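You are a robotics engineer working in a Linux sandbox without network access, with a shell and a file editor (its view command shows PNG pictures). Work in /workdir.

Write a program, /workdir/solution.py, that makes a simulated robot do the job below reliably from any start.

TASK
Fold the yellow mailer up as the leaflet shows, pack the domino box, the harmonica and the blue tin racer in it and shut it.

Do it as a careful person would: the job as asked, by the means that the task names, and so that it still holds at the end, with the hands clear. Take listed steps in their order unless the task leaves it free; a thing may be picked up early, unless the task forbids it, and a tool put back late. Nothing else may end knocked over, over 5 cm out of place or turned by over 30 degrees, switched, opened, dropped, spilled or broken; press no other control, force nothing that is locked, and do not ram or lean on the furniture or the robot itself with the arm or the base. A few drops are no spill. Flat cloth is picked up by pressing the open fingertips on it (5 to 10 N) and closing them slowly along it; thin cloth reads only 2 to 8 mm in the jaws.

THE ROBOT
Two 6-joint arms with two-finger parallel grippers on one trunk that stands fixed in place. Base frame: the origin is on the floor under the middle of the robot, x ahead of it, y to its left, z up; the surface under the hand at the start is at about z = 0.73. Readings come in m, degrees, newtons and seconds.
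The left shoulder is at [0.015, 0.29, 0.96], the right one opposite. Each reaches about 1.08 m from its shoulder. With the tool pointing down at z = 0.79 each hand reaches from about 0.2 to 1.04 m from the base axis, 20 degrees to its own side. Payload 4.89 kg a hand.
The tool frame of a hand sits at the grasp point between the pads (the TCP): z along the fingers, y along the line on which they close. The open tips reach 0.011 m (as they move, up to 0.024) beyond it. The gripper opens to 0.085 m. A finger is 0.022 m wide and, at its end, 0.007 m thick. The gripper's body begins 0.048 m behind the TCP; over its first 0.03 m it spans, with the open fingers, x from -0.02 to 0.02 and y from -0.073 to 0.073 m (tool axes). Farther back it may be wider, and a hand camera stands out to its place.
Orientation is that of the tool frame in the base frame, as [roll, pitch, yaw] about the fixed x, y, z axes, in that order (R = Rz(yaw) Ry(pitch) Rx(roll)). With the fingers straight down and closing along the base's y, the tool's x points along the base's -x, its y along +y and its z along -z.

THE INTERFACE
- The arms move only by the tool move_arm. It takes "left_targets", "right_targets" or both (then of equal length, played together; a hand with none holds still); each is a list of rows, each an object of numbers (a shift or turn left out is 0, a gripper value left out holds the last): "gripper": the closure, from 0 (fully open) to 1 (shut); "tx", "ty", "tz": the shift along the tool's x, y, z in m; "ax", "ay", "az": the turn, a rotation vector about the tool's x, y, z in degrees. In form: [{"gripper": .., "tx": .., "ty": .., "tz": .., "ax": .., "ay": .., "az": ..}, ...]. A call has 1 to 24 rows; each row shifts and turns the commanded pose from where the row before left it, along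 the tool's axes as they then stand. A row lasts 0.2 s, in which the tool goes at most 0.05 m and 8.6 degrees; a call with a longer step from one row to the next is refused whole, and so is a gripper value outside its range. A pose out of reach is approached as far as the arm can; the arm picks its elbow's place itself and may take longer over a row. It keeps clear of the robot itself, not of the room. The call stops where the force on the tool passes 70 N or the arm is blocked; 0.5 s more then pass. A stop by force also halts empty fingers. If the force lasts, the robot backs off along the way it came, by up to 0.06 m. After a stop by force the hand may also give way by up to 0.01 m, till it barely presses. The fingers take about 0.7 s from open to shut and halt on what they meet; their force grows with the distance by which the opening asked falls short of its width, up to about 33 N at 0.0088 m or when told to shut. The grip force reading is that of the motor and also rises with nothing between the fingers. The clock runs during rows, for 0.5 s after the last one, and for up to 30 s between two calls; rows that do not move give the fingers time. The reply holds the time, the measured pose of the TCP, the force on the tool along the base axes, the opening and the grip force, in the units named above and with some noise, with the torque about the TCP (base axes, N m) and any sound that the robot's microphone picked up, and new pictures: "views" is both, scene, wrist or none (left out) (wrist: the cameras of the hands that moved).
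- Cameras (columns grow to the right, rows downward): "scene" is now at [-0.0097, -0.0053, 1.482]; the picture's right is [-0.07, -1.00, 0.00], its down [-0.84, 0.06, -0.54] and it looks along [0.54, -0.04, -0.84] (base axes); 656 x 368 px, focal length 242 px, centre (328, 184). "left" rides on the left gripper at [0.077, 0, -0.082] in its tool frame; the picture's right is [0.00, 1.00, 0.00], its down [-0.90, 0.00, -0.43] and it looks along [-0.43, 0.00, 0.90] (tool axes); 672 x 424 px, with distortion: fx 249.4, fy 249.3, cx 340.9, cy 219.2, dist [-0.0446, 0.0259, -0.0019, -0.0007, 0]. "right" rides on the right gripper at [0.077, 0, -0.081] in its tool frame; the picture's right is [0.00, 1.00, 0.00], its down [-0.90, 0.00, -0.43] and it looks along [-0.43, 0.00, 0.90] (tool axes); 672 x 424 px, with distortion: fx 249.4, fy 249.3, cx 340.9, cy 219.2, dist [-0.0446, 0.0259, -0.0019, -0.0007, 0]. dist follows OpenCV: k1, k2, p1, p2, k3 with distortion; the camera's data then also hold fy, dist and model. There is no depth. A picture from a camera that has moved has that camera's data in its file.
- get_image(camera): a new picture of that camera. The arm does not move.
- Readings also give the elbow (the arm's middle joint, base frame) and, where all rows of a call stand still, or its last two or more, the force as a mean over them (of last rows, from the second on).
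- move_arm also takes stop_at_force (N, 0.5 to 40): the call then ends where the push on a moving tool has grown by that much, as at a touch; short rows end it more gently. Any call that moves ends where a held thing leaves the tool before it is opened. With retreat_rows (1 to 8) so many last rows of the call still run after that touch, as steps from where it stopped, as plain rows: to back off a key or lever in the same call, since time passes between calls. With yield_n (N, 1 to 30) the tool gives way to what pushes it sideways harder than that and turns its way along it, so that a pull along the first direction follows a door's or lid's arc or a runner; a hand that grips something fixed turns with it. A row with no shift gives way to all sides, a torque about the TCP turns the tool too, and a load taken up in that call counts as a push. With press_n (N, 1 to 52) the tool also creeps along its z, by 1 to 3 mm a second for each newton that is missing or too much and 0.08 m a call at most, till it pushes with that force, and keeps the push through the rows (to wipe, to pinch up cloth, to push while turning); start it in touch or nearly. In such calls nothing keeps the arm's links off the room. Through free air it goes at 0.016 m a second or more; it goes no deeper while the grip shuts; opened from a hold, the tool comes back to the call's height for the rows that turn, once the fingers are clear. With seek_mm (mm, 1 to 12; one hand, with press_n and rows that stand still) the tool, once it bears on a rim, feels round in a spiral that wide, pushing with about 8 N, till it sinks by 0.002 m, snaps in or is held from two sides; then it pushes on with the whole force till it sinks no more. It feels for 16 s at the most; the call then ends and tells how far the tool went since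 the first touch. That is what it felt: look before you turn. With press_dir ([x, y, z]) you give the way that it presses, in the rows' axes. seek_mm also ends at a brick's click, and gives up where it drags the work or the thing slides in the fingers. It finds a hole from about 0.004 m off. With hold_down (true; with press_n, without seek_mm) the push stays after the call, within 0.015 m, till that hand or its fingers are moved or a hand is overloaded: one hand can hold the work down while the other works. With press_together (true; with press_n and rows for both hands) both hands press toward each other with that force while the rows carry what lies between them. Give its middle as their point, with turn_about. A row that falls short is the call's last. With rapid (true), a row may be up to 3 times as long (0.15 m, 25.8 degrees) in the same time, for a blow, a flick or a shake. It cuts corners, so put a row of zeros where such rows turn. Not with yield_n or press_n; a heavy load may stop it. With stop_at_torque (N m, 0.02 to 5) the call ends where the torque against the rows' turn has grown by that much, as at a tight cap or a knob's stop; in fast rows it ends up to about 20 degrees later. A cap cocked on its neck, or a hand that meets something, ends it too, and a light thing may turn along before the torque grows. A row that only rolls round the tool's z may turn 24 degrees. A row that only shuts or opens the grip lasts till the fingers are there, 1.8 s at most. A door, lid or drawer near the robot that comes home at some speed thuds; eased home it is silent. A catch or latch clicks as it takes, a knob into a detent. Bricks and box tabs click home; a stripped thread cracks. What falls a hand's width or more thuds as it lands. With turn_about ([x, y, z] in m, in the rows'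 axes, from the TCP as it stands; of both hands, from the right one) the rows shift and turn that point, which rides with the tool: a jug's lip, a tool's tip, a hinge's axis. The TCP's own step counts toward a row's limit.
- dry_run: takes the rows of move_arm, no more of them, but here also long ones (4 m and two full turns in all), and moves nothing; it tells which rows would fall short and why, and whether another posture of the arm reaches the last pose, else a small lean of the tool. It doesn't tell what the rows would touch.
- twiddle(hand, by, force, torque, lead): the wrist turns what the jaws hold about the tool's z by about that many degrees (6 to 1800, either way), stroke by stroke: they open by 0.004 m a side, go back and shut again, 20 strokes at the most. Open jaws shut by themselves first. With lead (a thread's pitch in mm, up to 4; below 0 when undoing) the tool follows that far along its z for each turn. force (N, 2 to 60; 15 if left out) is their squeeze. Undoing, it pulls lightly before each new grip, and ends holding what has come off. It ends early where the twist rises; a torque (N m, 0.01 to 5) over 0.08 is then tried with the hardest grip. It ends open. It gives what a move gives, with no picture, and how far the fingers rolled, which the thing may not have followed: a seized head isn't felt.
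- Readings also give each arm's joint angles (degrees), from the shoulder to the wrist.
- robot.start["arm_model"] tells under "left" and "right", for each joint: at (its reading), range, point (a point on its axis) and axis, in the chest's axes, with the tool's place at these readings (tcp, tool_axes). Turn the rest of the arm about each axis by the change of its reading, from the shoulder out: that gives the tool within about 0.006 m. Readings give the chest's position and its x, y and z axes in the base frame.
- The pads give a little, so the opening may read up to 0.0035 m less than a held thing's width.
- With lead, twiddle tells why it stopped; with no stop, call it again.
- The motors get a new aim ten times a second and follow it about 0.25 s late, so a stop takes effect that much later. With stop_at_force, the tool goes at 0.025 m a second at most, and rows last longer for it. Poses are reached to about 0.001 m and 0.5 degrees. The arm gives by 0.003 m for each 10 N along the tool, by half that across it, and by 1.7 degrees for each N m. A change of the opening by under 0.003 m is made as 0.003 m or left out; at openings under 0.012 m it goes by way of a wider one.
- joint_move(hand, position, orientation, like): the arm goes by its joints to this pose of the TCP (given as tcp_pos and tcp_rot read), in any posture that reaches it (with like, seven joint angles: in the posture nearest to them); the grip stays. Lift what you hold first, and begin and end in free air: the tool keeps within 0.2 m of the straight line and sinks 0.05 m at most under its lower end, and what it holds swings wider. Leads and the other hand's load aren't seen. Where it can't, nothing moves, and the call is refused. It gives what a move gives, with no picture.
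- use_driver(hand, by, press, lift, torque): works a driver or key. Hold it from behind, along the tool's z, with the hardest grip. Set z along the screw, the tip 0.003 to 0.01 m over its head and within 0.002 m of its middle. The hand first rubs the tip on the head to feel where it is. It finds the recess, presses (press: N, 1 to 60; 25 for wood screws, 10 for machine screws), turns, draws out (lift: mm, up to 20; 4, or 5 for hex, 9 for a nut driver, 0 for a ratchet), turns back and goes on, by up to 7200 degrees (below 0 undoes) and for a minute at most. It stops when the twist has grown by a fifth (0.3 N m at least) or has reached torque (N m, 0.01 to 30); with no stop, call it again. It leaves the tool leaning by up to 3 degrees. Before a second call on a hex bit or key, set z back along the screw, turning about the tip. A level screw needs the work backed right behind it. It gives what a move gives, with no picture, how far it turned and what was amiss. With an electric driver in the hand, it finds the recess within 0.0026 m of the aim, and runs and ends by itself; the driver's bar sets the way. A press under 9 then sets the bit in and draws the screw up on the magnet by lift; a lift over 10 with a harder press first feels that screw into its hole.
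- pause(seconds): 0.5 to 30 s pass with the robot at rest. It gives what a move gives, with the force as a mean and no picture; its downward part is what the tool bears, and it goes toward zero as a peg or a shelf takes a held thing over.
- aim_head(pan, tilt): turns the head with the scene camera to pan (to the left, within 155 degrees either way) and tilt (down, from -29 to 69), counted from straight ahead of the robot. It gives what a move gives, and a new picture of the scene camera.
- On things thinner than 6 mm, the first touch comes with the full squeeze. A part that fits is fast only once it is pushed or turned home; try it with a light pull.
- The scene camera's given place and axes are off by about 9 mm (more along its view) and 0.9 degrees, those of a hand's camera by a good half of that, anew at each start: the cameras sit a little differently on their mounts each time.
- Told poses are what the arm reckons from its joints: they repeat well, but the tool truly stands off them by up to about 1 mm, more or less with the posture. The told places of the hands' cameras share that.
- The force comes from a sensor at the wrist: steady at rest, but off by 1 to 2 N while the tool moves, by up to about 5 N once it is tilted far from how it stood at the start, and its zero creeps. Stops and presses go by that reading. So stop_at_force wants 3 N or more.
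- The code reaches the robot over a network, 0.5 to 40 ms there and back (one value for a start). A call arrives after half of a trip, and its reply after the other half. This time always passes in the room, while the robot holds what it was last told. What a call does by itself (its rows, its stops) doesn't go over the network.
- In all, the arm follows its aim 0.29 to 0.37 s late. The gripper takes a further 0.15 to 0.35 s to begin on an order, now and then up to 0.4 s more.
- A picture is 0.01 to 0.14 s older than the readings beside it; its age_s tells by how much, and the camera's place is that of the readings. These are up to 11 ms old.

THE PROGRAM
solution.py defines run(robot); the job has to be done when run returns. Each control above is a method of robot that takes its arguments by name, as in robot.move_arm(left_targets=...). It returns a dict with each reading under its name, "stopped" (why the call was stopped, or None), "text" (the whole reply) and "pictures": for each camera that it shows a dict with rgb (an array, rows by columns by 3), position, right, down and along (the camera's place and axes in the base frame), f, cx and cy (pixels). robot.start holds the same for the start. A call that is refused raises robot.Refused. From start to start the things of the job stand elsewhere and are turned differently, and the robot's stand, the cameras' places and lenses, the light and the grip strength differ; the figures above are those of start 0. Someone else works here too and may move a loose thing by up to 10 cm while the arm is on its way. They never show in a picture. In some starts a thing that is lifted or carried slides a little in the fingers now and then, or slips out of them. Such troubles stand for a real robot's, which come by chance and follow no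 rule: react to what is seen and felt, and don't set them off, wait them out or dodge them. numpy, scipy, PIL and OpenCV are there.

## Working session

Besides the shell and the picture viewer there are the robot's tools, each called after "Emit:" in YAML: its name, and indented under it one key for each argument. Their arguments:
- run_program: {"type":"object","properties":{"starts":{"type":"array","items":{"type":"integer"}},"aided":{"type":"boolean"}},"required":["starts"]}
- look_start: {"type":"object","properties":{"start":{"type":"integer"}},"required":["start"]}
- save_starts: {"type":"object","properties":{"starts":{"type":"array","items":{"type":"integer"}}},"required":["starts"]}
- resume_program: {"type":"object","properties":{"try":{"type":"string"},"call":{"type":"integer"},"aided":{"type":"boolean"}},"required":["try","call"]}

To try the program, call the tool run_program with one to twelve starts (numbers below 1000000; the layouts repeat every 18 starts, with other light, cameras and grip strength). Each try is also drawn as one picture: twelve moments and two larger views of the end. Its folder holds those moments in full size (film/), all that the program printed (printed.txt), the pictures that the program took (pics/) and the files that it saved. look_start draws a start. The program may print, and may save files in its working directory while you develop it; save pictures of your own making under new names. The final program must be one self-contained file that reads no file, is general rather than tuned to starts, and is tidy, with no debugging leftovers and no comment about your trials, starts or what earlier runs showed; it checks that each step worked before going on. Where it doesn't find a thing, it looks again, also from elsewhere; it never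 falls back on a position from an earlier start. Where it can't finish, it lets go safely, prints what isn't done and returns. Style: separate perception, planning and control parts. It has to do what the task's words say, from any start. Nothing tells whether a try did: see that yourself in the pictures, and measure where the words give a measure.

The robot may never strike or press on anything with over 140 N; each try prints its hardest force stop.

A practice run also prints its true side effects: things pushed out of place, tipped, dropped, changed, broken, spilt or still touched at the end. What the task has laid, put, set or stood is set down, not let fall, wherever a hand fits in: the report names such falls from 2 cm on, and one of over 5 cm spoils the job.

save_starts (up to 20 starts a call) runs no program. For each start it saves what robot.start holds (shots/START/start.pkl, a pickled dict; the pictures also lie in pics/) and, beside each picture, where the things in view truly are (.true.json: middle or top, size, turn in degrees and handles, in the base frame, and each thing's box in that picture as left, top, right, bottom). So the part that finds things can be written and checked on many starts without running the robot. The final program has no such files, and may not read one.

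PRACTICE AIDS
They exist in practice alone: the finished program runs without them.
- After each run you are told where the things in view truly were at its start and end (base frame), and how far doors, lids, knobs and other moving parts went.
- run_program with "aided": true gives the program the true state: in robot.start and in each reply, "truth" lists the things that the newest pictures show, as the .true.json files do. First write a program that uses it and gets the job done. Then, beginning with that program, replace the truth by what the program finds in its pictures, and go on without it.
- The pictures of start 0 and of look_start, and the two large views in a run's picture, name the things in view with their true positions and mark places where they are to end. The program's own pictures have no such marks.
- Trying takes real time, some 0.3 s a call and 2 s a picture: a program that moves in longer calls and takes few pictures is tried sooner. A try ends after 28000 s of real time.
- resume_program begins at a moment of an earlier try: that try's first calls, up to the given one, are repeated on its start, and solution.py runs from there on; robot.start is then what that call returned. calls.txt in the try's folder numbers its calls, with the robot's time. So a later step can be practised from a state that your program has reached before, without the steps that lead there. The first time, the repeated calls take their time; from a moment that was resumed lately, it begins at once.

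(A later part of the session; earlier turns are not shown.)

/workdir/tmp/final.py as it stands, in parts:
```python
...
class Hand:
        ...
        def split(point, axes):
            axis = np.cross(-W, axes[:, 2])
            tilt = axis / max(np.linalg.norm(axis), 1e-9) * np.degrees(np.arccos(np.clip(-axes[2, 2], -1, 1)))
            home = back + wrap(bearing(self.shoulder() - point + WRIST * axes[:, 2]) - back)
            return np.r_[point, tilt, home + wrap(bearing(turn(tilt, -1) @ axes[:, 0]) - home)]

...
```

```bash
cd /workdir; cat src/f_moves.py; cat src/y_dev.py; cat tmp/off.py
```

```text
# ---------------------------------------------------------------- control: the moves

def hold(hand, pose, push=(0, 0), force=40):
    """Presses the shut tip on the card, with a push along the table."""
    (p, R), wanted = pose, vec(-push[0], -push[1], force)
    hand.fly(*backed(pose, 110), 0)
    hand.feel((p + W * 6, R))
    aim = p - wanted / STIFFNESS
    hand.go((p, R), (aim, R), step=4)
    for _ in range(3):
        missing = wanted - hand.force()
        if np.linalg.norm(missing) < 4:
            break
        aim = aim - np.clip(missing / 3.3, -6, 6)
        hand.go((aim, R), step=4)
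    if hand.force()[2] < force / 2 or abs(hand.pose()[0][2] - p[2]) > 7:
        raise Failed('the holding hand did not find the card where it should be')


def unhold(hand):
    pose = hand.pose()[0] + W * 6, hand.aim()[1]
    hand.go(shifted(pose, -W * 6), pose, backed(pose, 110))


def withdraw(hand):
    """Lets go of whatever the hand has or presses, and takes it up out of the way."""
    hand.go(hand.pose(), step=5)
    if hand.opening() > 1:
        hand.grip(min(hand.opening() + 16, 85))
    p, R = backed(hand.aim(), 45)
    if hand.aim()[0][2] < 170:
        hand.go((p, R), (vec(p[0], p[1], max(p[2], 160)), R), step=20)


def retire(hand):
    hand.fly(*hand.from_base(*retired(hand.arm)), 0)


def bear(hand, aim, R, force):
    """Goes to an aim that lies under what the hand touches, and on till it bears down with the force."""
    for _ in range(4):
        hand.go((aim, R), step=2.5)
        missing = force - hand.force()[2]
        if missing < 3:
            break
        aim = aim - W * min(missing / 2.6, 6)


def insist(hand, p, R):
    """Leans on, against the arm's give, till the tip really is at a point."""
    for _ in range(3):
        error = p - hand.pose()[0]
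        if np.linalg.norm(error) < 1 or np.linalg.norm(hand.force()) > 30:
            break
        hand.go((hand.aim()[0] + error, R), step=3)


def check_pinch(hand):
    if not 1.2 < hand.opening() < 7:
        raise Failed('there is no card between the fingers')


def pinch(hand):
    hand.grip(0)
    check_pinch(hand)


def pry(hand, flap):
    """Presses the side of the tip on a flat flap's edge and takes the edge up by friction."""
    above, near = prying_from_above(flap)
    hand.fly(*above, 0, then=[near])
    hand.go(shifted(near, -W * 8), step=2, stop_at_force=4)
    flap = flap._replace(crease=flap.crease + W * np.clip(hand.pose()[0][2] - near[0][2] + 4.2, -0.9, 1.2))
    beside = prying(flap, depth=-6)
    for force in flap.force + vec(0, 3, 5, 7):
        depth = (force - 5) / STIFFNESS
        hand.go(beside, prying(flap, depth=-2), prying(flap, depth=depth), step=3)
        for _ in range(5):
            missing = force - hand.force() @ flap.out
            if abs(missing) < 2:
                break
            depth += np.clip(missing / 3.2, -3, 4)
            hand.go(prying(flap, depth=depth), step=3)
        hand.go(*[prying(flap, angle, depth) for angle in (3, 6, 9, 12, 16, 20, 25)])
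        if hand.force() @ flap.out > 6:
            break
        hand.go(shifted(beside, W * 30), near)
    else:
        raise Failed('a flap would not lift')
    hand.go(*[prying(flap, angle, depth) for angle in np.linspace(30, flap.top, 8)])
    pose = hand.pose()[0], flap.tool
    hand.go(pose, shifted(pose, flap.out * 2 + W * 12))


def scoop(hand, crease, out, length, R):
    """Stands a flap that slopes up on end between the open fingers, and pinches it."""
    def around(angle, opening):
        return (crease + out * (length * cosd(angle) + CARD / 2 - opening / 2)
                + W * (length * sind(angle) - 26 - shortening(opening)), R, opening)

    p = crease + out * (length - 24)
    hand.fly(p + W * (length + 22), R, 60, then=[(p + W * 10, R)])
    hand.go(*[around(angle, 60) for angle in (42, 54, 65, 75)], step=20)
    hand.go(around(80, 45), around(85, 30), around(88, 15), (crease + W * (length - 25), R, 0), step=10)
    pinch(hand)


def push_front(hand, angle):
    """Folds the front wall, which slopes up, over to an angle, so that it springs back to upright."""
    hand.fly(vec(30, -150, 75), UPRIGHT, 0, then=[(vec(30, -150, 20), UPRIGHT)])
    hand.go((vec(30, -125, 22), UPRIGHT), (vec(30, -100, 37), UPRIGHT), step=25)
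    hand.go(*map(behind_front, np.linspace(70, angle + 2.5, 9)), step=14)
    insist(hand, *behind_front(angle))
    hand.wait(8)
    hand.go(*map(behind_front, (140, 122, 105, 87, 70)), (vec(30, -110, 50), UPRIGHT), (vec(60, -110, 130), UPRIGHT), step=25)


def swing_lid(hand):
    """Swings the lid and the back wall up by the pinched tuck flap, and lets go."""
    hand.go(*map(swinging_lid, (8, 16, 26, 38, 52, 66, 80, 95, 110, 122, 131)), step=27)
    hand.wait(5)
    hand.go(*map(swinging_lid, (120, 105, 90, 76)), step=30)
    hand.grip(60)
    hand.go(shifted(swinging_lid(76), W * 60), (*CLEAR_OF_LID, 0))


def push_back(hand, angle):
    """Folds the back wall over to an angle from under the lid, so that it springs back to upright."""
    hand.fly(*BESIDE_LID, 0, then=[UNDER_LID])
    try:
        hand.go(shifted(UNDER_LID, vec(-25, -40, 0)), behind_back(75), step=14)
        hand.go(*map(behind_back, np.linspace(90, angle + 1, 8)), step=7)
        insist(hand, *behind_back(angle))
        hand.wait(8)
        hand.go(*map(behind_back, (140, 122, 105, 87, 75)), step=25)
    finally:
        hand.go(UNDER_LID, BESIDE_LID, shifted(BESIDE_LID, vec(10, -90, 90)), step=30)


def push_ear(hand, end):
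    """Folds an ear over so far that it springs back to square."""
    R = behind_ear(end, 0)[1]
    hand.fly(*beside_ear(end), 0, then=[before_ear(end)])
    hand.go(behind_ear(end, -25, 50), behind_ear(end, -12, 46), *[behind_ear(end, a) for a in range(0, 156, 11)], step=14)
    hand.wait(6)
    hand.go(*[behind_ear(end, a) for a in (135, 115, 95, 75)], (vec(150, 10 * end, 25), R), (vec(200, 0, 70), R))


def raise_side(hand):
    """Stands the outer wall up by the pinched inner one, and lets go."""
    def carried(angle):
        return vec(103.2 + 72 * cosd(angle), 0, 31 + 72 * sind(angle)), UPRIGHT

    hand.go(*map(carried, np.linspace(15, 76, 6)), step=16)
    bear(hand, *carried(88), 0)
    top = hand.aim()
    hand.go((*shifted(top, U * 20), 62), shifted(top, U * 25), shifted(top, U * 25), shifted(top, vec(50, 0, 50)))


def roll_side(hand):
    """Rolls the inner wall, which stands up, over till it is level."""
    hand.fly(*over_wall(212, 145), then=[over_wall(212, 80)])
    hand.go(behind_inner(45, 67), behind_inner(60, 84), behind_inner(74, 103), step=14)
    hand.go(behind_inner(82, 122), behind_inner(84, 140), behind_inner(84, 160), over_wall(66, 74, 58), step=9)


def gather_side(hand, outer):
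    """Takes a wall that has sprung half open between the fingers again."""
    start = shifted(behind_outer(outer), U * 20)
    hand.fly(*shifted(start, vec(20, 0, 70)), then=[start])
    hand.go(*map(behind_outer, np.linspace(outer, 88, 5)), *[behind_outer(88, opening) for opening in (70, 55, 55)], step=8)
    hand.go(over_wall(63, 63, 45), step=4, angle=4)


def turn_side_down(hand):
    """Stands the outer wall upright, so that the inner one clears the ears, and turns that down between the fingers."""
    hand.go(over_wall(66, 65, 48), *[over_wall(66, 61, 39)] * 4, step=4)
    hand.go(over_wall(68, 50, 36), over_wall(75, 39, 30), over_wall(84, 32, 21), step=3)


def lock_side(hand):
    """Squeezes the rolled wall and presses on it with the palm till its tabs click into the floor's slots."""
    (p, R), clicks = ON_WALL, hand.rig.clicks
    hand.go((p - U * 2, R, 17), step=5, angle=5)
    for opening in (5, 0, 5):
        hand.go((p, R), step=3)
        hand.grip(opening)
        p = vec(hand.pose()[0][0], *p[1:])
        bear(hand, p + vec(0, -3.5, -20), R, 56)
        hand.go((hand.pose()[0], R), step=4)
        hand.grip(15)
        if hand.rig.clicks > clicks:
            bear(hand, p + vec(0, -3.5, -20), R, 50)
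            break
    pose = hand.pose()[0] + W * 4, R
    hand.go(pose, step=4)
    hand.grip(50)
    hand.go(shifted(pose, W * 100))


def fold_wing(hand, lid, start, angle):
    """Pinches a wing and folds it over to an angle, so that it springs back to square."""
    def at(wing):
        return on_wing(np.interp(wing, (start, 150), (lid, max(lid, 65))), wing)

    hand.fly(*backed(at(start), 65), 85)
    hand.go(at(start), step=20)
    pinch(hand)
    hand.go(*map(at, np.linspace(start, angle, 19)[1:]))
    hand.wait(8)
    hand.go(*map(at, np.linspace(angle, 90, 10)[1:]))
    hand.grip(50)
    hand.go(backed(at(90), 70))


def fold_tuck(hand, lid, start):
    """Pinches the tuck flap and breaks its crease in."""
    def at(flap):
        return on_tuck(np.interp(flap, (start, 104), (lid, 40)), flap)

    hand.fly(*backed(at(start), 60), 80)
    hand.go(at(start), step=20)
    pinch(hand)
    hand.go(*map(at, np.linspace(start, 104, 12)[1:]))
    hand.wait(3)
    check_pinch(hand)
    hand.go(*map(at, np.linspace(104, 60, 7)[1:]))
    hand.grip(50)
    hand.go(backed(at(60), 65))


def shut_lid(hand, lid):
    """Brings the lid over with one finger and bends the tuck flap in with the other."""
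    hand.fly(*shifted(behind_lid(lid), OVER_TUCK), then=[behind_lid(lid)])
    hand.go(*[astride(on_lid(a, np.interp(a, (60, 110), (8, 27))), -40, 85) for a in np.linspace(lid, 118, 12)], step=16)
    hand.go(*[astride(on_lid(118, 27), -40, opening) for opening in (75, 62, 50, 50, 50)])
    hand.go(*[on_corner(*state) for state in ((122, 62, 30), (128, 72, 31), (134, 84, 32), (140, 96, 33),
                                              (146, 110, 34), (152, 111, 34), (158, 110, 34))], step=4, angle=3)
    hand.go(*[astride(on_lid(158, 48), 20, opening) for opening in (60, 72, 85, 85)])


def press_lid(hand):
    for angle in (164, 170, 176, 182):
        hand.go(astride(on_lid(angle, 42), np.interp(angle, (158, 182), (20, 10)), 85), step=4, angle=4)
        if hand.force()[2] > 14:
            break
    hand.wait(5)
    pose = hand.aim()
    hand.go(shifted(pose, W * 20), step=7)
    hand.go(shifted(pose, W * 110))


def tow(hand, flat, du, dv, dyaw):
    """Slides the mailer: flat, under the pressing finger tips, and else by its pinched front wall."""
    p, R = TOW_FLAT if flat else TOW_WALL
    hand.fly(p + W * 90, R, 85 if flat else 40, then=[(p + W * 8, R)])
    if flat:
        bear(hand, p - W * 4, R, 18)
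    else:
        hand.go((p, R))
        pinch(hand)
    p = hand.aim()[0]
    hand.go(*[(turn(W, dyaw * k) @ p + vec(du, dv, 0) * k, turn(W, dyaw * k) @ R) for k in np.linspace(0, 1, 9)[1:]],
            step=10, angle=4)
    if not flat:
        hand.grip(40)
    hand.go(shifted(hand.aim(), W * 100))


def travel(hand, p, R, opening=None, **options):
    """Goes from over the box to over the table, or back, round the lid; the last of the way is straight."""
    start = hand.aim()[0]
    outside = [q for q in (start, p) if abs(q[0]) > 190]
    if len(outside) == 1:
        gate = vec(GATE[0] * np.sign(outside[0][0]), GATE[1], max(GATE[2], min(start[2], p[2])))
        hand.go(*hand.swing(gate, R, opening), **options)
    hand.go(*hand.swing(p, R, opening), **options)


def pick(hand, pose, opening, lift):
    """Lowers the open jaws round a thing, grips it and lifts it."""
    hand.arrive((*backed(pose, 70), opening))
    if hand.go(pose, step=5, stop_at_force=6):
        if np.linalg.norm(hand.pose()[0] - pose[0]) > 10:
            raise Failed('a finger came down on something')
        hand.go(backed(hand.pose(), 3))
    hand.grip(0)
    if hand.opening() < 12:
        raise Failed('the fingers shut on nothing')
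    hand.go(backed(pose, 20), backed(pose, lift), step=20, carrying=True)


def lower(hand, pose):
    """Lowers what the hand holds till it touches. Tells how far short of a pose that was."""
    hand.go(backed(pose, -10), step=5, stop_at_force=4, carrying=True)
    return (pose[0] - hand.pose()[0]) @ pose[1][:, 2]


def stow(hand, pose):
    """Sets what the hand holds down in the box. Where it lands on a rim, it tries a little further on or back."""
    for shift in (0, 7, -7, 14, -14, 22, -22):
        target = shifted(pose, V * shift)
        hand.arrive(backed(target, 90), step=20, carrying=True)
        short = lower(hand, target)
        if short < 48:
            break
        hand.go(backed(target, 90), step=20, carrying=True)
    else:
        raise Failed('it does not go into the box')
    if short > 6:
        hand.go(target, step=3, stop_at_force=10, carrying=True)
    let_go(hand)


def let_go(hand):
    hand.grip(min(hand.opening() + 8, 85))
    hand.go(backed(hand.aim(), 25), backed(hand.aim(), 110), step=20)


np.set_printoptions(precision=1,suppress=True,linewidth=200)
import inspect,pickle,time,zlib
def _things(r):
    t=r.get('truth',[]); return t['things'] if isinstance(t,dict) else t
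def _key(n):
    w=n[14:].split(); s={'left':-1,'right':1}.get(w[0]); n=' '.join(w[1:] if s else w)
    return {'front wall':'front','back wall':'back','lid':'lid','tuck flap':'flap','front ear':('ear',s,-1),'back ear':('ear',s,1),'outer wall':('outer',s),'wall top':('top',s),'inner wall':('inner',s),'lid wing':('wing',s)}[n]
def _ab(k): return k if isinstance(k,str) else k[0][:3]+''.join('-+'[x>0] for x in k[1:])
class D:
    log=open('log.txt','w'); T={}; ang={}; calls=0; rig=None; looks=[]; job=None; pics=[]
def note(*a): print(*a,file=D.log,flush=True)
class Spy:
    def __init__(s,r): s.r=r; s.start=r.start; s.Refused=r.Refused
    def __getattr__(s,n):
        def f(**k):
            r=getattr(s.r,n)(**k); D.calls+=1
            ex=[l for l in r.get('text','').split('\n') if l.strip() and not re.match(r'(clock|left_|right_|chest |head pan|truth|stops so far|left joints allow|right joints allow)',l)]
            if ex and n!='get_image': note('   >>',n,' | '.join(ex).replace('; the commanded pose is now the measured one','')[:150])
            for x in _things(r):
                D.T[x['name']]=x
                if 'now' in x: D.ang[_key(x['name'])]=x['now']
            return r
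        return f
def tab(h):
    a=np.cumsum([D.ang.get((k,h.arm),0) for k in('outer','top','inner')]); L=vec(65,7.1,66.3)
    return 'tab %.1f,%.1f'%(103.2+L@cosd(a),.95+L@sind(a))
D.tabs=('turn_side_down','roll_side','bear','gather_side','lock_side')
_go=Hand.go
def go(s,*a,**k):
    tag=[f.function for f in inspect.stack(0)[1:5] if f.function not in('go','fly','grip','arrive')][0]; old=dict(D.ang)
    try: return _go(s,*a,**k)
    finally:
        (p,R),(c,C)=s.pose(),s.aim(); r=s.rig.reply
        note(f"#{D.calls} {tag[:10]:10s} {r['clock']:.0f} {s.name[0]}",p,'e',p-c,'%.1f'%np.linalg.norm(turn_between(R,C)),'F',s.force().round(0),'w%.1f/%.0f'%(s.opening(),r[s.name+'_gripper_force']),tab(s) if tag in D.tabs else '',(r['stopped'] or '')[:70],' '.join(f'{_ab(k)}={v:.0f}' for k,v in D.ang.items() if abs(v-old.get(k,0))>1.5))
Hand.go=go
def true_frame():
    m=D.T.get('yellow mailer')
    return m and Frame(*(1000*np.array(m['centre'][:2])),m['yaw'])
_look=Eyes.look
def look(s,*c):
    v=_look(s,*c); D.pics=[dict(camera=x.camera,rgb=np.uint8(x.rgb),position=x.position/1000,right=x.axes[0],down=x.axes[1],along=x.axes[2],f=x.focal[0],fy=x.focal[1],cx=x.centre[0],cy=x.centre[1],dist=x.distortion) for x in v]
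    j=D.job; f=j.rig.frame; t=true_frame()
    pickle.dump(dict(pics=D.pics,tag=[x.function for x in inspect.stack(0)[1:5]],mounts={k:m.copy() for k,m in s.mounts.items()},frame=(*f.origin[:2],f.yaw),angles=dict(j.angles),true=t and (*t.origin[:2],t.yaw),true_angles=dict(D.ang),things=dict(D.T)),open(f'look{D.calls:03d}.pkl','wb'))
    return v
Eyes.look=look
def state(j):
    f=j.rig.frame; pickle.dump(dict(frame=(*f.origin[:2],f.yaw),angles=j.angles,mounts=j.eyes.mounts,room=j.room and {k:np.uint8(np.clip(v,0,120)) if v.ndim==2 else v for k,v in j.room.__dict__.items()},sight={k:(*v.origin[:2],v.yaw,v.origin[2]) for k,v in j.sightings.items()}),open(f'state{D.calls:03d}.pkl','wb'))
_recognise=recognise
def recognise(views,frame,angles,states,creases):
    t0=time.process_time(); f,a=_recognise(views,frame,angles,states,creases); t=true_frame(); m=misfit(views,f,a); st=[x.function for x in inspect.stack(0)[1:4]]
    note(f"{'==' if st[0]=='inspect' else '=-'} #{D.calls} {st[1]} at {f.origin[0]:.0f},{f.origin[1]:.0f},{f.yaw:.0f} moved {f.gap(frame):.1f}",*(('err',f.from_base(t.origin)[:2],'%.1f'%(t.yaw-f.yaw)) if t else ()),'bare %.0f cpu %.1f'%(m[0],time.process_time()-t0),' '.join(f"{_ab(k)}={v:.0f}/{D.ang.get(k,np.nan):.0f}" for k,v in a.items() if st[0]=='inspect' and (angles.get(k)!=v or abs(v-D.ang.get(k,v))>8)))
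    return f,a
_find=find_thing
def find_thing(view,thing,centre,radius,allowed=None):
    P=_find(view,thing,centre,radius,allowed); x=D.T.get({'racer':'blue tin racer'}.get(thing.name,thing.name))
    note(f'=- #{D.calls} see {thing.name[:5]} {view.camera} r{radius}',*(('none',) if P is None else (D.job.rig.frame.from_base(P.origin),'%.0f s%.2f'%(wrap(P.yaw-D.job.rig.frame.yaw,180),spot(view,thing,P.origin,1,1,[P.yaw])[1]),*(('err',Frame(*1000*np.array(x['centre'][:2]),x['yaw']).from_base(P.origin)[:2]) if x else ()))))
    return P
_guarded=Job.guarded
def guarded(s,text,action):
    def a():
        try: return action()
        except Failed as e: note(f'FAILED #{D.calls}',text,e); raise
    return _guarded(s,text,a)
Job.guarded=guarded
_carry=Job.carry_out
def carry_out(s,text,*a):
    D.step+=1
    if not D.first<=D.step<=D.last: return True
    state(s); note(f'== step {D.step} {text} #{D.calls}'); return _carry(s,text,*a)
Job.carry_out=carry_out
def dev(first=0,last=99,resume=None,then=None):
    def run(robot):
        j=D.job=Job(Spy(robot)); D.step,D.first,D.last=-1,first,last
        if resume:
            s=pickle.loads(zlib.decompress(bytes.fromhex(resume[1]))); D.calls=resume[0]; j.rig.frame=Frame(*s['frame']); j.angles=s['angles']; j.eyes.mounts=s['mounts']; j.sightings={k:Frame(*v) for k,v in s.get('sight',{}).items()}; j.first_places=dict(j.sightings)
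            j.room=Room.__new__(Room); j.room.__dict__={k:np.float32(v) for k,v in s['room'].items()}
        j.run()
        if then: then(j)
    return run
import sys,pickle,json,time,glob,os; sys.path.insert(0,'/workdir')
from solution import *
def lv(path,mounts):
    path=path[:-4] if path.endswith('.png') else path
    d=json.load(open(path+'.json')); d['rgb']=cv2.imread(path+'.png')[:,:,::-1]; c=path.split('_')[-1]
    return View(c,d,mounts[c])
def zm(): return {c:np.zeros(6) for c in ('scene','left','right')}
def ortho(v,frame,ur,vr,s,w):
    Uu,Vv=np.meshgrid(np.arange(ur[0],ur[1],1/s),np.arange(vr[1],vr[0],-1/s))
    px=v.project(frame.to_base(np.stack([Uu,Vv,Uu*0+w],-1))).astype(np.float32)
    return cv2.remap(v.rgb,px,None,cv2.INTER_CUBIC)
def draw(v,frame,angles,s=1):
    im=cv2.resize(np.uint8(v.rgb[:,:,::-1]),None,fx=s,fy=s,interpolation=cv2.INTER_CUBIC); sh=Shape(angles)
    n,f,px,nr=v.silhouette(frame,sh); o=v.edges(px,nr,3)
    for p,e in zip(px,o): cv2.circle(im,tuple(np.int32((p+.5)*s)),1,(0,0,255) if not abs(e)<1.5 else (255,0,0),-1)
    return im
def looks(path):
    d=pickle.load(open(path,'rb')); return d,[View(p['camera'],p,d['mounts'][p['camera']]) for p in d['pics']]
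def truth(i):
    d={}
    for f in glob.glob(f'/workdir/shots/{i}/pics/*.true.json'):
        t=json.load(open(f)); t=t['things'] if isinstance(t,dict) else t
        d.update({x['name']:x for x in t})
    return d
```

```bash
cd /workdir; for s in 101 102 105; do echo == $s; ls runs/062_start$s; cat runs/062_start$s/printed.txt; ls runs/062_start$s/pics | wc -l; done
```

```text
== 101
calls.txt
film
film.png
pics
printed.txt
solution.py
the left side wall: stopped in row 2 (left hand): the force on the tool passed its limit at 71 N (the readings are from after the stop); the commanded pose is now the measured one
packing the harmonica: it slipped from the fingers
packing the harmonica: it is not to be seen
packing the harmonica: it is not to be seen
packing the harmonica: it is not to be seen
packing the harmonica: it is not to be seen
packing the harmonica: it is not to be seen
Not done: packing the harmonica, packing the racer, packing the domino box, checking the contents, the right wing, the left wing, the tuck flap, shutting the lid
182
== 102
calls.txt
film
film.png
pics
printed.txt
solution.py
packing the harmonica: it slipped from the fingers
packing the harmonica: it is not to be seen
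packing the harmonica: it is not to be seen
packing the harmonica: it is not to be seen
packing the harmonica: it is not to be seen
packing the harmonica: it is not to be seen
Not done: packing the harmonica, packing the racer, packing the domino box, checking the contents, the right wing, the left wing, the tuck flap, shutting the lid
172
== 105
calls.txt
film
film.png
pics
printed.txt
solution.py
the left side wall: stopped in row 3 (left hand): the force on the tool passed its limit at 70 N (the readings are from after the stop); the commanded pose is now the measured one
packing the harmonica: it is not to be seen
packing the harmonica: it is not to be seen
packing the harmonica: it is not to be seen
packing the harmonica: it is not to be seen
packing the harmonica: it is not to be seen
packing the harmonica: it is not to be seen
Not done: packing the harmonica, packing the racer, packing the domino box, checking the contents, the right wing, the left wing, the tuck flap, shutting the lid
156
```

```bash
cd /workdir; cat src/d_plan.py | sed -n 1,352p | grep -n -A70 "def gripping\|^PARK\|def in_box" | head -150; for s in 101 102 105; do echo == $s; ls runs/062_start$s/pics/*.png | tail -45 | xargs -n1 basename | tr '\n' ' '; done
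```

```text
7:PARK = vec(185, 40, 185), UPRIGHT
8-OTHER_PARK = vec(-185, 40, 185), UPRIGHT
9-ASIDE = vec(-260, 10, 185), UPRIGHT
10-
11-
12-def retired(arm):
13-    """A pose of the base frame, out at an arm's own side."""
14-    return vec(470, -480 * arm, 980), lean(0, 0, 180)
15-
16-
17-def stand_out(R, direction):
18-    """How far the shut tip stands out from its middle in a direction."""
19-    return 11 * abs(R[:, 0] @ direction) + 7.5 * abs(R[:, 1] @ direction)
20-
21-
22-def shortening(opening):
23-    """How far the finger tips draw back from the shut tip as they open."""
24-    return 57.2 - np.sqrt(57.5 ** 2 - (opening / 2 - 5.5) ** 2)
25-
26-
27-def pressing(u, v, R, level=MAT + CARD):
28-    return vec(u, v, level + stand_out(R, W)), R
29-
30-
31-def backed(pose, distance):
32-    return pose[0] - pose[1][:, 2] * distance, *pose[1:]
33-
34-
35-def shifted(pose, shift):
36-    return pose[0] + shift, *pose[1:]
37-
38-
39-HOLD_BEHIND = pressing(30, 45, lean(35, 115, 160))
40-HOLD_LID = pressing(0, 175, lean(35, -120, -120))
41-HOLD_SIDE = pressing(-158, -15, lean(40, 180, -90))
42-HOLD_UNDER_LID = pressing(-62, -33, lean(14, 180, -90))
43-HOLD_FLOOR = pressing(-25, -8, lean(22, 180, 180))
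44-HOLD_RIM = vec(-106.5, -25, 65), lean(38, 180, 180)
45-TOW_FLAT = backed(pressing(0, 0, lean(20, 90, -90)), -shortening(85))
46-TOW_WALL = vec(45, -61.5, 42), lean(0, 0, 0)
47-
48-Flap = namedtuple('Flap', 'crease out length tool force top sink')
49-FRONT_FLAP = Flap(vec(30, -61.5, 0), -V, 65, UPRIGHT, 23, 80, 0)
50-TUCK_FLAP = Flap(vec(0, 246, 0), V, 58, lean(20, 0, -90), 23, 84, 0.3)
51-SIDE_FLAP = Flap(vec(172.5, 0, 0), U, 66.8, lean(0, 0, 0), 15, 88, 0)
52-
53-
54-def prying(flap, angle=0.0, depth=0.0):
55-    """The side of the tip against the edge of a flap that stands at an angle. A pulling arm rises, so it aims lower."""
56-    radius, level = flap.length - depth, MAT + 0.2 - flap.sink * max(depth, 0) * cosd(angle)
57-    return (flap.crease + flap.out * (stand_out(flap.tool, flap.out) + radius * cosd(angle))
58-            + W * (level + stand_out(flap.tool, W) + radius * sind(angle)), flap.tool)
59-
60-
61-def prying_from_above(flap):
62-    return [shifted(prying(flap, depth=-6), W * height) for height in (90, 4)]
63-
64-
65-def behind_front(angle):
66-    """The tip against the outside of the front wall."""
67-    return vec(30, -72.5 - 55 * cosd(angle) - 1.25 * sind(angle), 1.25 + 55 * sind(angle) - 1.25 * cosd(angle)), UPRIGHT
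68-
69-
70-def swinging_lid(angle):
71-    """The tuck flap pinched, with the back wall and the lid in one line at an angle."""
72-    flap = np.clip(angle - 10, 90, 101)
73-    return (vec(0, 61.5 + 184.5 * cosd(angle) + 31.5 * cosd(flap), 1 + 184.5 * sind(angle) + 31.5 * sind(flap)),
74-            turn(U, flap - 90) @ lean(28, 0, 0))
75-
76-
77-CLEAR_OF_LID = vec(200, 60, 260), swinging_lid(80)[1]
--
183:def in_box(p):
184-    return (abs(p[..., :2]) < (100, 62)).all(-1)
185-
186-
187-def off_wall(p, direction, width):
188-    """The hand over a thing that lies in the box along a direction, leaning away from the nearer wall."""
189-    across = vec(-sind(direction), cosd(direction), 0)
190-    room = abs(across) @ (95, 60, 0) - abs(across @ p)
191-    tilt = np.clip(np.degrees(np.arctan((width / 2 + 40 - room) / 59)), 0, 25)
192-    return lean(tilt, bearing(-across * np.sign(across @ p)), direction)
193-
194-
195:def gripping(p, R, width):
196-    """The jaws round a thing that lies at a point."""
197-    return p + W * width / 2 * abs(R[2, 1]) - R[:, 2] * (6 - shortening(width)), R
198-
199-
200-def stowing(thing):
201-    p = vec(thing.slot, 3, MAT + CARD)
202-    return gripping(p, off_wall(p, -90, thing.grip), thing.grip)
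203-
204-
205-def is_stowed(thing, outline):
206-    """Whether a thing's corners are in its lane and clear of where the wings and the tuck flap come down."""
207-    u, v, _ = outline.T
208-    return u.min() > thing.lane[0] and u.max() < thing.lane[1] and v.min() > -56.5 and v.max() < 65
209-
210-
211-# ---------------------------------------------------------------- planning: where the mailer has to lie
212-
213-SHOULDER, WRIST, UPPER_ARM, FOREARM = vec(60, 420, 960), 266, 425, 392
214-LEAST_SPARE = -12
215-
216-# A stage lists the sides from which it may be worked, its phases, the mailer's outline, further spots that have to be
217-# free, and spots that have to lie on the mat. A phase is the holding hand's pose and the working hand's extreme poses.
218-Stage = namedtuple('Stage', 'sides phases outline spots bases')
219-BOX = [(u, v) for u in (-106, 0, 106) for v in (-64, 0, 64)]
220-CROSS = [(u, v) for u in (-240, 240) for v in (-58, 0, 58)] + [(u, v) for u in (-160, 160) for v in (-110, 110)]
221-FLAT = CROSS + [(u, v) for u in (-148, 148) for v in (180, 220)] + [(u, 302) for u in (-80, 0, 80)]
222-BEHIND = [(-100, 200), (100, 200)]
223-STAGES = {
224-    'front': Stage((1, -1), [(HOLD_BEHIND, *prying_from_above(FRONT_FLAP), behind_front(157))], FLAT, [], []),
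225-    'swing': Stage((-1, 1), [(HOLD_LID, *prying_from_above(TUCK_FLAP)), (HOLD_SIDE, swinging_lid(131), CLEAR_OF_LID)],
226-                   FLAT, [(-20, 334), (20, 334)], [(0, 325), (-160, -15)]),
227-    'back': Stage((-1, 1), [(HOLD_UNDER_LID, UNDER_LID, behind_back(160), BESIDE_LID)],
228-                  CROSS, [(0, 290), (150, 280), (280, 260)], []),
229-    **{('ears', side): Stage((side,), [(HOLD_FLOOR, *map(beside_ear, (-1, 1)), *map(before_ear, (-1, 1)), behind_ear(-1, 155))],
230-                             CROSS, BEHIND + [(255, -110), (255, 0), (255, 125)], [])
231-       for side in (1, -1)},
232-    **{('wall', side): Stage((side,), [(HOLD_FLOOR, *prying_from_above(SIDE_FLAP), shifted(ON_WALL, -W * 20))],
233-                             CROSS, BEHIND + [(270, 0)], [])
234-       for side in (-1, 1)},
235-    'pack': Stage((1,), [(ASIDE, OVER_BOX, *[backed(stowing(thing), lift) for thing in THINGS for lift in (0, 110)])],
236-                  BOX, BEHIND, []),
237-    **{('wing', side): Stage((side,), [(HOLD_RIM, backed(on_wing(45, 28), 65), on_wing(50, 55), on_wing(55, 90), on_wing(65, 150))],
238-                             BOX, BEHIND, [])
239-       for side in (1, -1)},
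240-    'lid': Stage((-1, 1), [(HOLD_RIM, backed(on_tuck(50, 28), 60), on_tuck(40, 104), shifted(behind_lid(47), OVER_TUCK)[:2],
241-                            on_corner(158, 110, 34)[:2])], BOX, BEHIND, [])}
242-
243-
244-def off_line(offset, direction, length):
245-    """How far a point, given by its offset from a link's start, is from that link."""
246-    along = np.clip((offset * direction).sum(-1, keepdims=True), 0, length)
247-    return np.linalg.norm(offset - along * direction, axis=-1)
248-
249-
250-class Posture:
251-    """How the left (-1) or right (1) arm takes poses of the base frame.
252-
253-    Its spare is about how many mm the hand is from stretching the arm, folding it up, or meeting a stop or the trunk.
254-    """
255-
256-    def __init__(self, arm, points, tools):
257-        mirror = vec(1, -arm, 1)
258-        x, z = tools[..., 0] * mirror, tools[..., 2] * mirror
259-        wrist = points * mirror - WRIST * z - SHOULDER
260-        away = np.hypot(wrist[..., 0], wrist[..., 1])
== 101
253_left.png 254_right.png 259_scene.png 260_right.png 304_scene.png 305_left.png 306_right.png 311_right.png 314_right.png 327_right.png 331_right.png 335_right.png 338_right.png 341_scene.png 342_scene.png 346_right.png 350_right.png 358_right.png 361_right.png 364_scene.png 365_scene.png 369_right.png 373_right.png 381_right.png 385_right.png 389_right.png 393_right.png 396_scene.png 397_scene.png 401_right.png 405_right.png 413_right.png 417_right.png 421_right.png 425_right.png 428_scene.png 429_scene.png 433_right.png 437_right.png 445_right.png 448_right.png 451_scene.png 452_scene.png 456_right.png 460_right.png == 102
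249_left.png 250_right.png 255_scene.png 256_right.png 302_scene.png 303_left.png 304_right.png 309_right.png 312_right.png 325_right.png 329_right.png 333_right.png 336_right.png 339_scene.png 340_scene.png 344_right.png 348_right.png 356_right.png 359_right.png 363_scene.png 364_scene.png 368_right.png 372_right.png 380_right.png 384_right.png 389_right.png 392_right.png 395_scene.png 396_scene.png 400_right.png 404_right.png 412_right.png 416_right.png 420_right.png 424_right.png 427_scene.png 428_scene.png 432_right.png 436_right.png 444_right.png 447_right.png 450_scene.png 451_scene.png 455_right.png 459_right.png == 105
165_scene.png 166_left.png 180_scene.png 181_left.png 182_right.png 188_scene.png 189_left.png 231_scene.png 232_left.png 233_right.png 238_scene.png 239_right.png 279_scene.png 280_left.png 281_right.png 286_right.png 289_right.png 292_scene.png 293_scene.png 298_right.png 306_right.png 309_right.png 313_scene.png 314_scene.png 319_right.png 327_right.png 330_right.png 333_scene.png 334_scene.png 339_right.png 347_right.png 350_right.png 353_scene.png 354_scene.png 359_right.png 367_right.png 370_right.png 373_scene.png 374_scene.png 379_right.png 387_right.png 390_right.png 393_scene.png 394_scene.png 399_right.png 
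```

```bash
cd /workdir; cat > tmp/mont.py <<'E'
import sys,cv2,numpy as np
out,cols,*fs=sys.argv[1:]; cols=int(cols)
ims=[]
for f in fs:
    im=cv2.imread(f); c=np.zeros((424,672,3),np.uint8); c[:im.shape[0],:im.shape[1]]=im[:424,:672]
    cv2.putText(c,'/'.join(f.split('/')[-3::2])[-28:],(4,16),0,.5,(255,255,255),2); cv2.putText(c,'/'.join(f.split('/')[-3::2])[-28:],(4,16),0,.5,(0,0,0),1); ims.append(c)
while len(ims)%cols: ims.append(ims[0]*0)
cv2.imwrite(out,np.vstack([np.hstack(ims[i:i+cols]) for i in range(0,len(ims),cols)]))
E
P=runs/062_start101/pics; python tmp/mont.py tmp/a.png 3 $P/314_right.png $P/327_right.png $P/331_right.png $P/335_right.png $P/338_right.png $P/342_scene.png
P=runs/062_start102/pics; python tmp/mont.py tmp/b.png 3 $P/312_right.png $P/325_right.png $P/329_right.png $P/333_right.png $P/336_right.png $P/340_scene.png
P=runs/062_start105/pics; python tmp/mont.py tmp/c.png 3 $P/286_right.png $P/289_right.png $P/293_scene.png $P/298_right.png $P/306_right.png $P/000_scene.png; sed -n 312,328p runs/062_start101/calls.txt | cut -c1-200
```

```text
312 602.8 s move_arm
313 604.6 s move_arm
314 605.6 s pause
315 605.6 s get_image
316 606.5 s move_arm
317 608.0 s move_arm
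318 610.3 s move_arm
319 611.1 s move_arm
320 613.5 s move_arm
321 615.5 s move_arm
322 616.5 s pause
323 616.5 s get_image
324 617.6 s move_arm
325 618.6 s pause
326 618.6 s get_image
327 620.6 s move_arm
328 623.8 s move_arm
```

View /workdir/tmp/a.png

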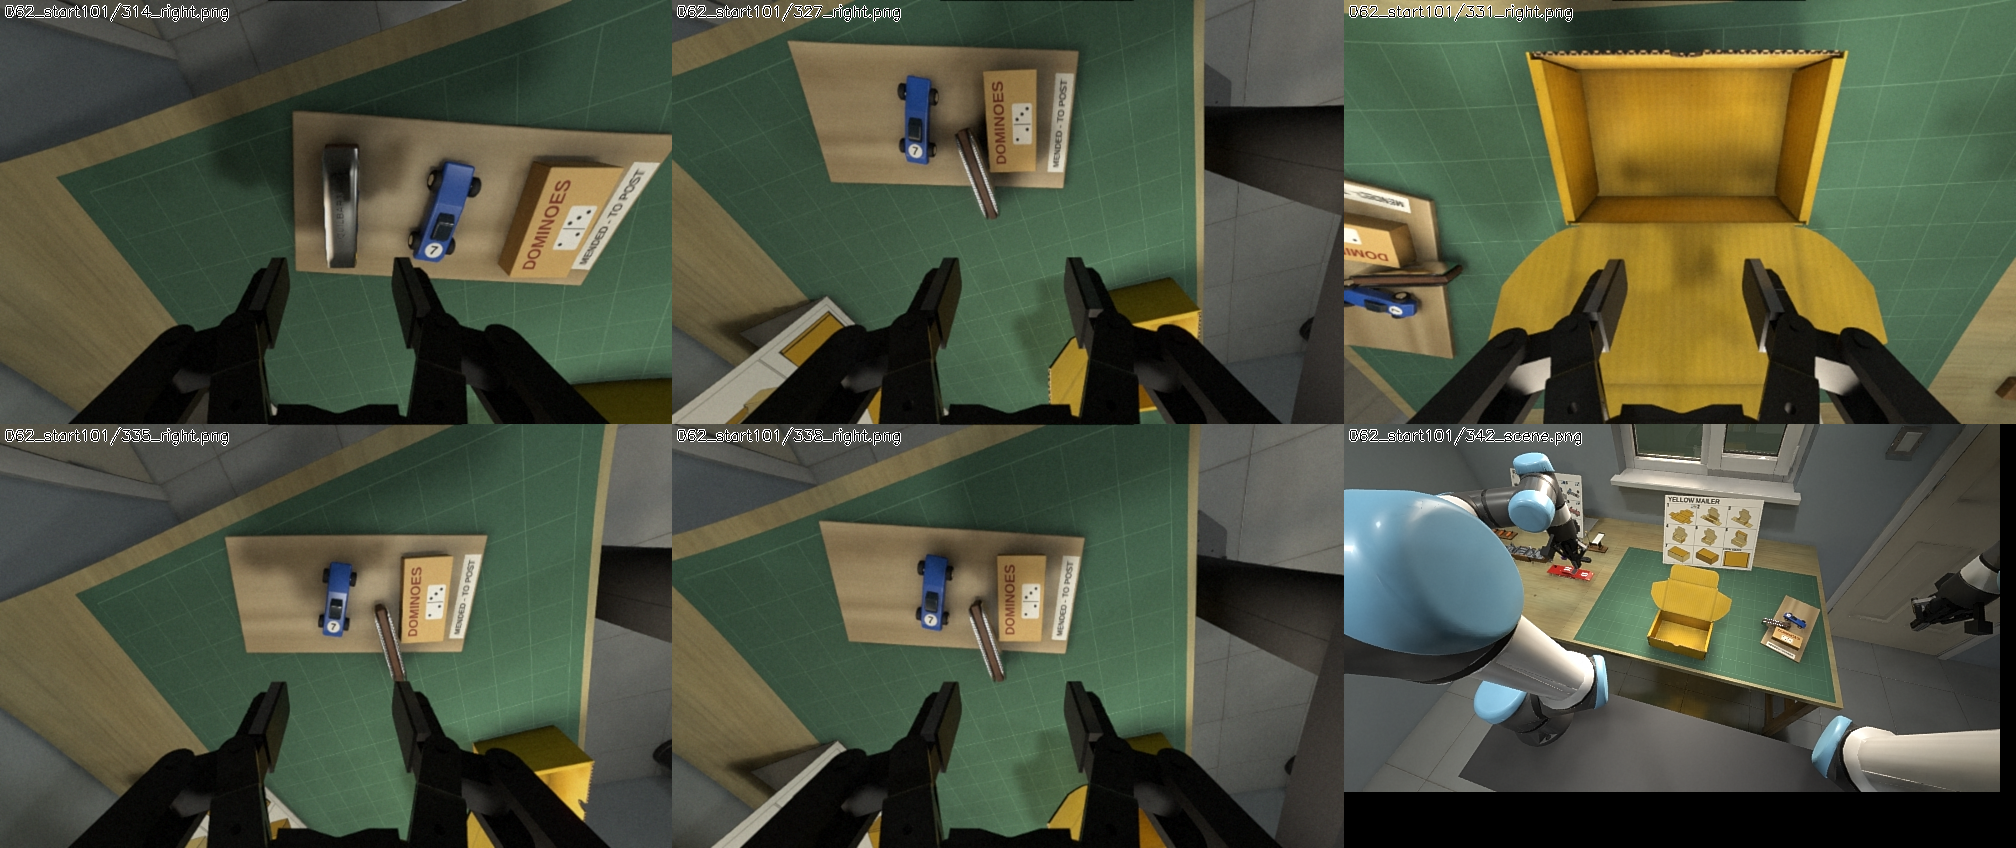

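View /workdir/tmp/b.png

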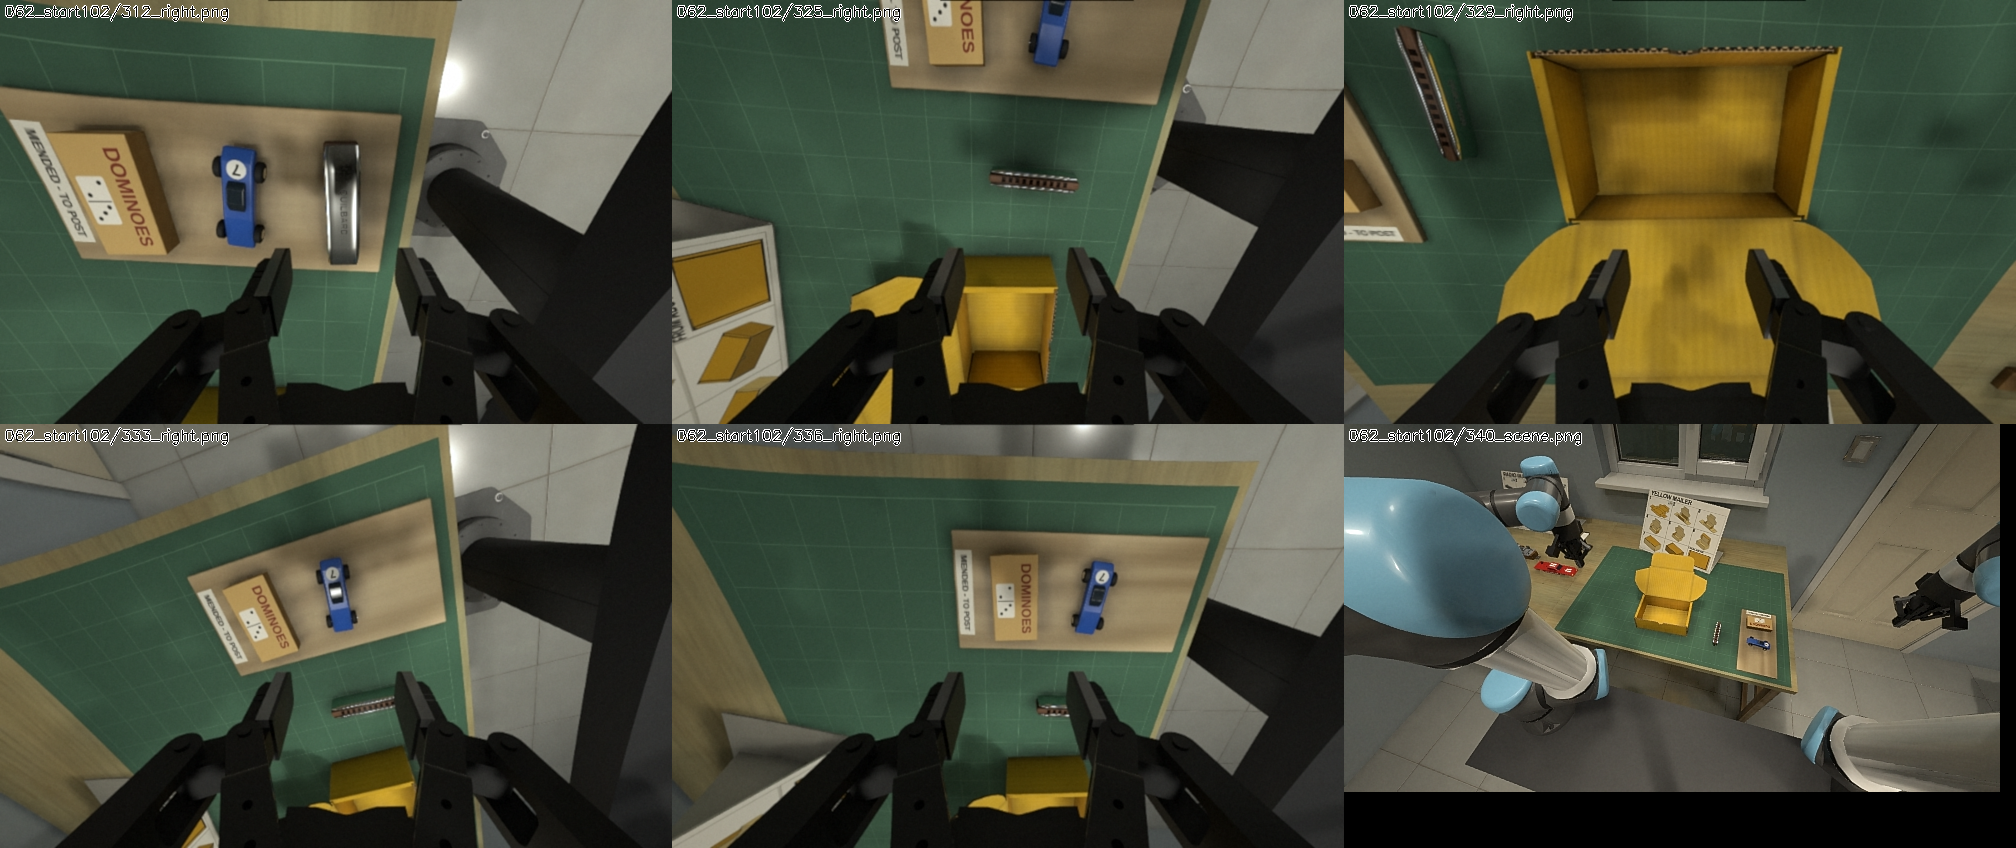

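View /workdir/tmp/c.png

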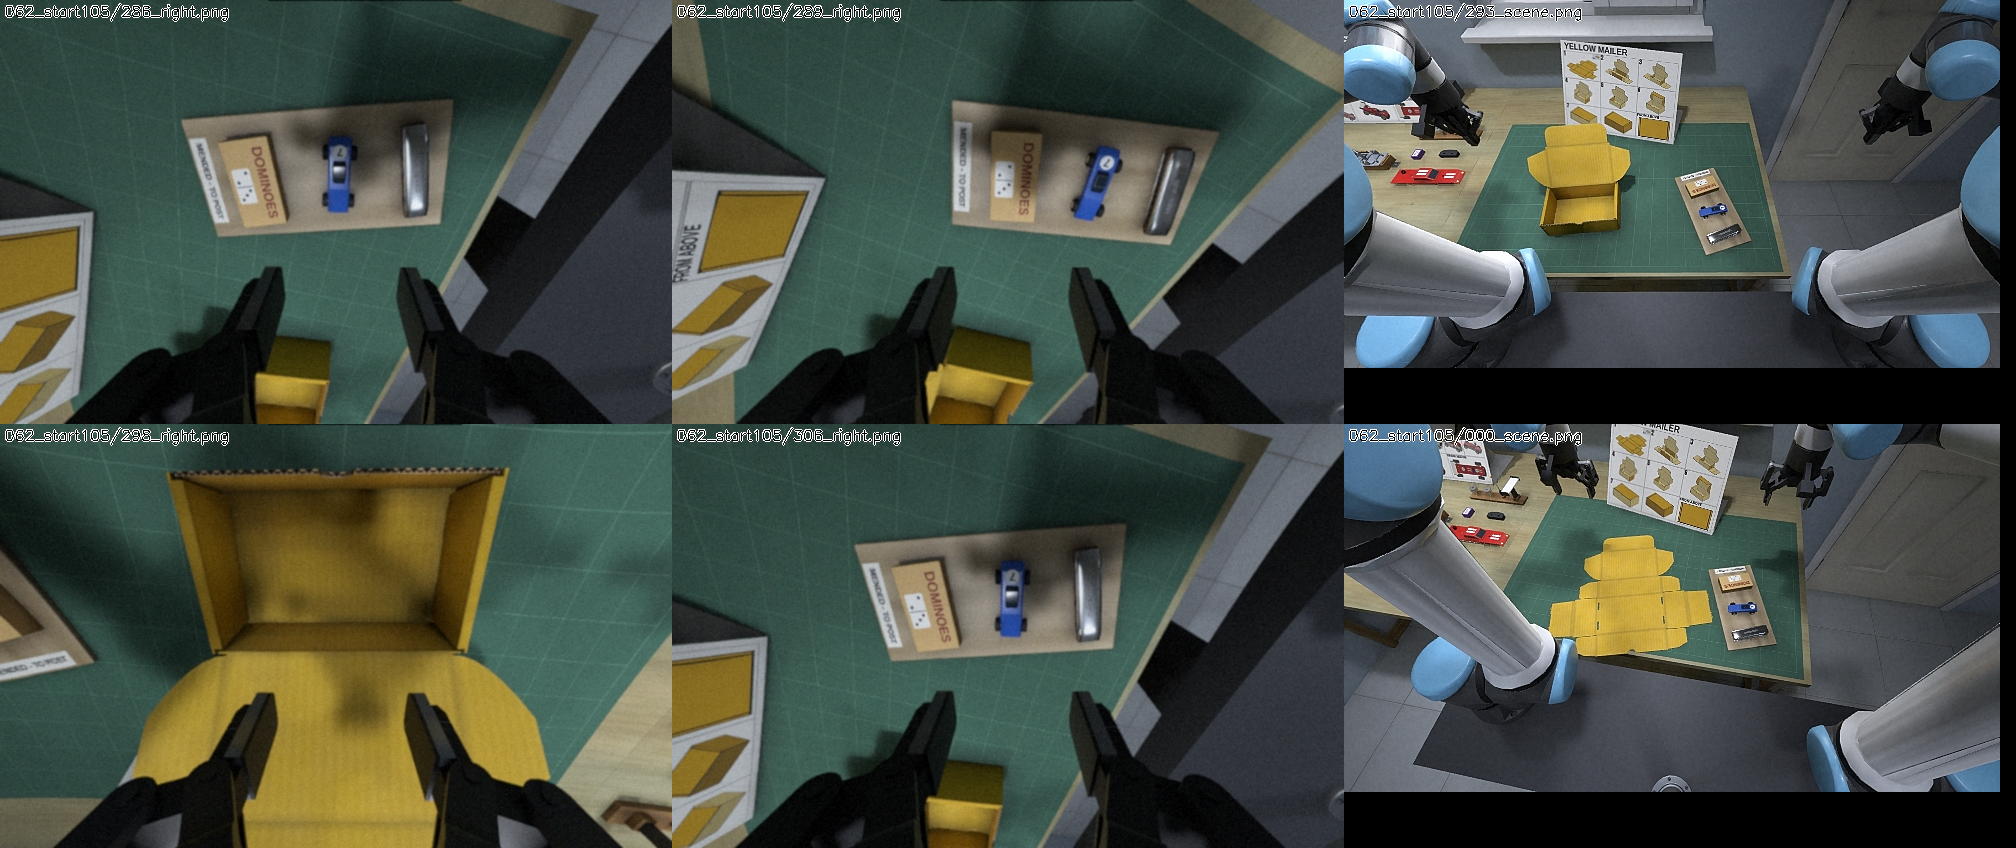

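```bash
cd /workdir; grep -H "slipped\|shut on nothing\|came down" runs/*/printed.txt | cut -c1-130; echo; grep -H "left the tool" runs/*/log.txt | grep -v ">>" | cut -c1-200 | tail -30; ls runs/*/look*.pkl | wc -l; ls shots | tr '\n' ' '
```

```text
runs/031_start14/printed.txt:FAILED the thing slipped from the fingers
runs/047_start41/printed.txt:packing the harmonica: a finger came down on something
runs/051_start51/printed.txt:packing the racer: the fingers shut on nothing
runs/055_start22/printed.txt:packing the racer: the fingers shut on nothing
runs/056_start60/printed.txt:packing the domino box: the fingers shut on nothing
runs/056_start65/printed.txt:packing the harmonica: a finger came down on something
runs/056_start65/printed.txt:packing the harmonica: a finger came down on something
runs/056_start65/printed.txt:packing the harmonica: a finger came down on something
runs/056_start65/printed.txt:packing the harmonica: a finger came down on something
runs/056_start65/printed.txt:packing the harmonica: a finger came down on something
runs/056_start66/printed.txt:packing the racer: it slipped from the fingers
runs/062_start101/printed.txt:packing the harmonica: it slipped from the fingers
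runs/062_start102/printed.txt:packing the harmonica: it slipped from the fingers
runs/062_start106/printed.txt:packing the racer: the fingers shut on nothing
runs/062_start107/printed.txt:packing the domino box: the fingers shut on nothing

runs/040_start1/log.txt:#243 pick       486 r [427.3  29.  107.2] e [0. 0. 0.] 0.0 F [-1. -0. -0.] w0 stopped in row 5 (right hand): the held thing left the tool; the comma  
runs/040_start1/log.txt:#251 pick       499 r [424.3  20.8 128.8] e [0. 0. 0.] 0.0 F [ 0. -1. -0.] w0 stopped in row 6 (right hand): the held thing left the tool; the comma  
runs/056_start66/log.txt:#273 travel     532 r [333.9 -23.1 111.5] e [0. 0. 0.] 0.0 F [ 0. -1. -0.] w0.0/23  stopped in row 4 (right hand): the held thing left the tool; the comma 
1343
0 1 10 11 12 13 14 15 16 17 18 19 2 20 21 22 23 24 25 26 27 28 29 3 30 31 32 33 34 35 4 5 6 7 8 9 
```

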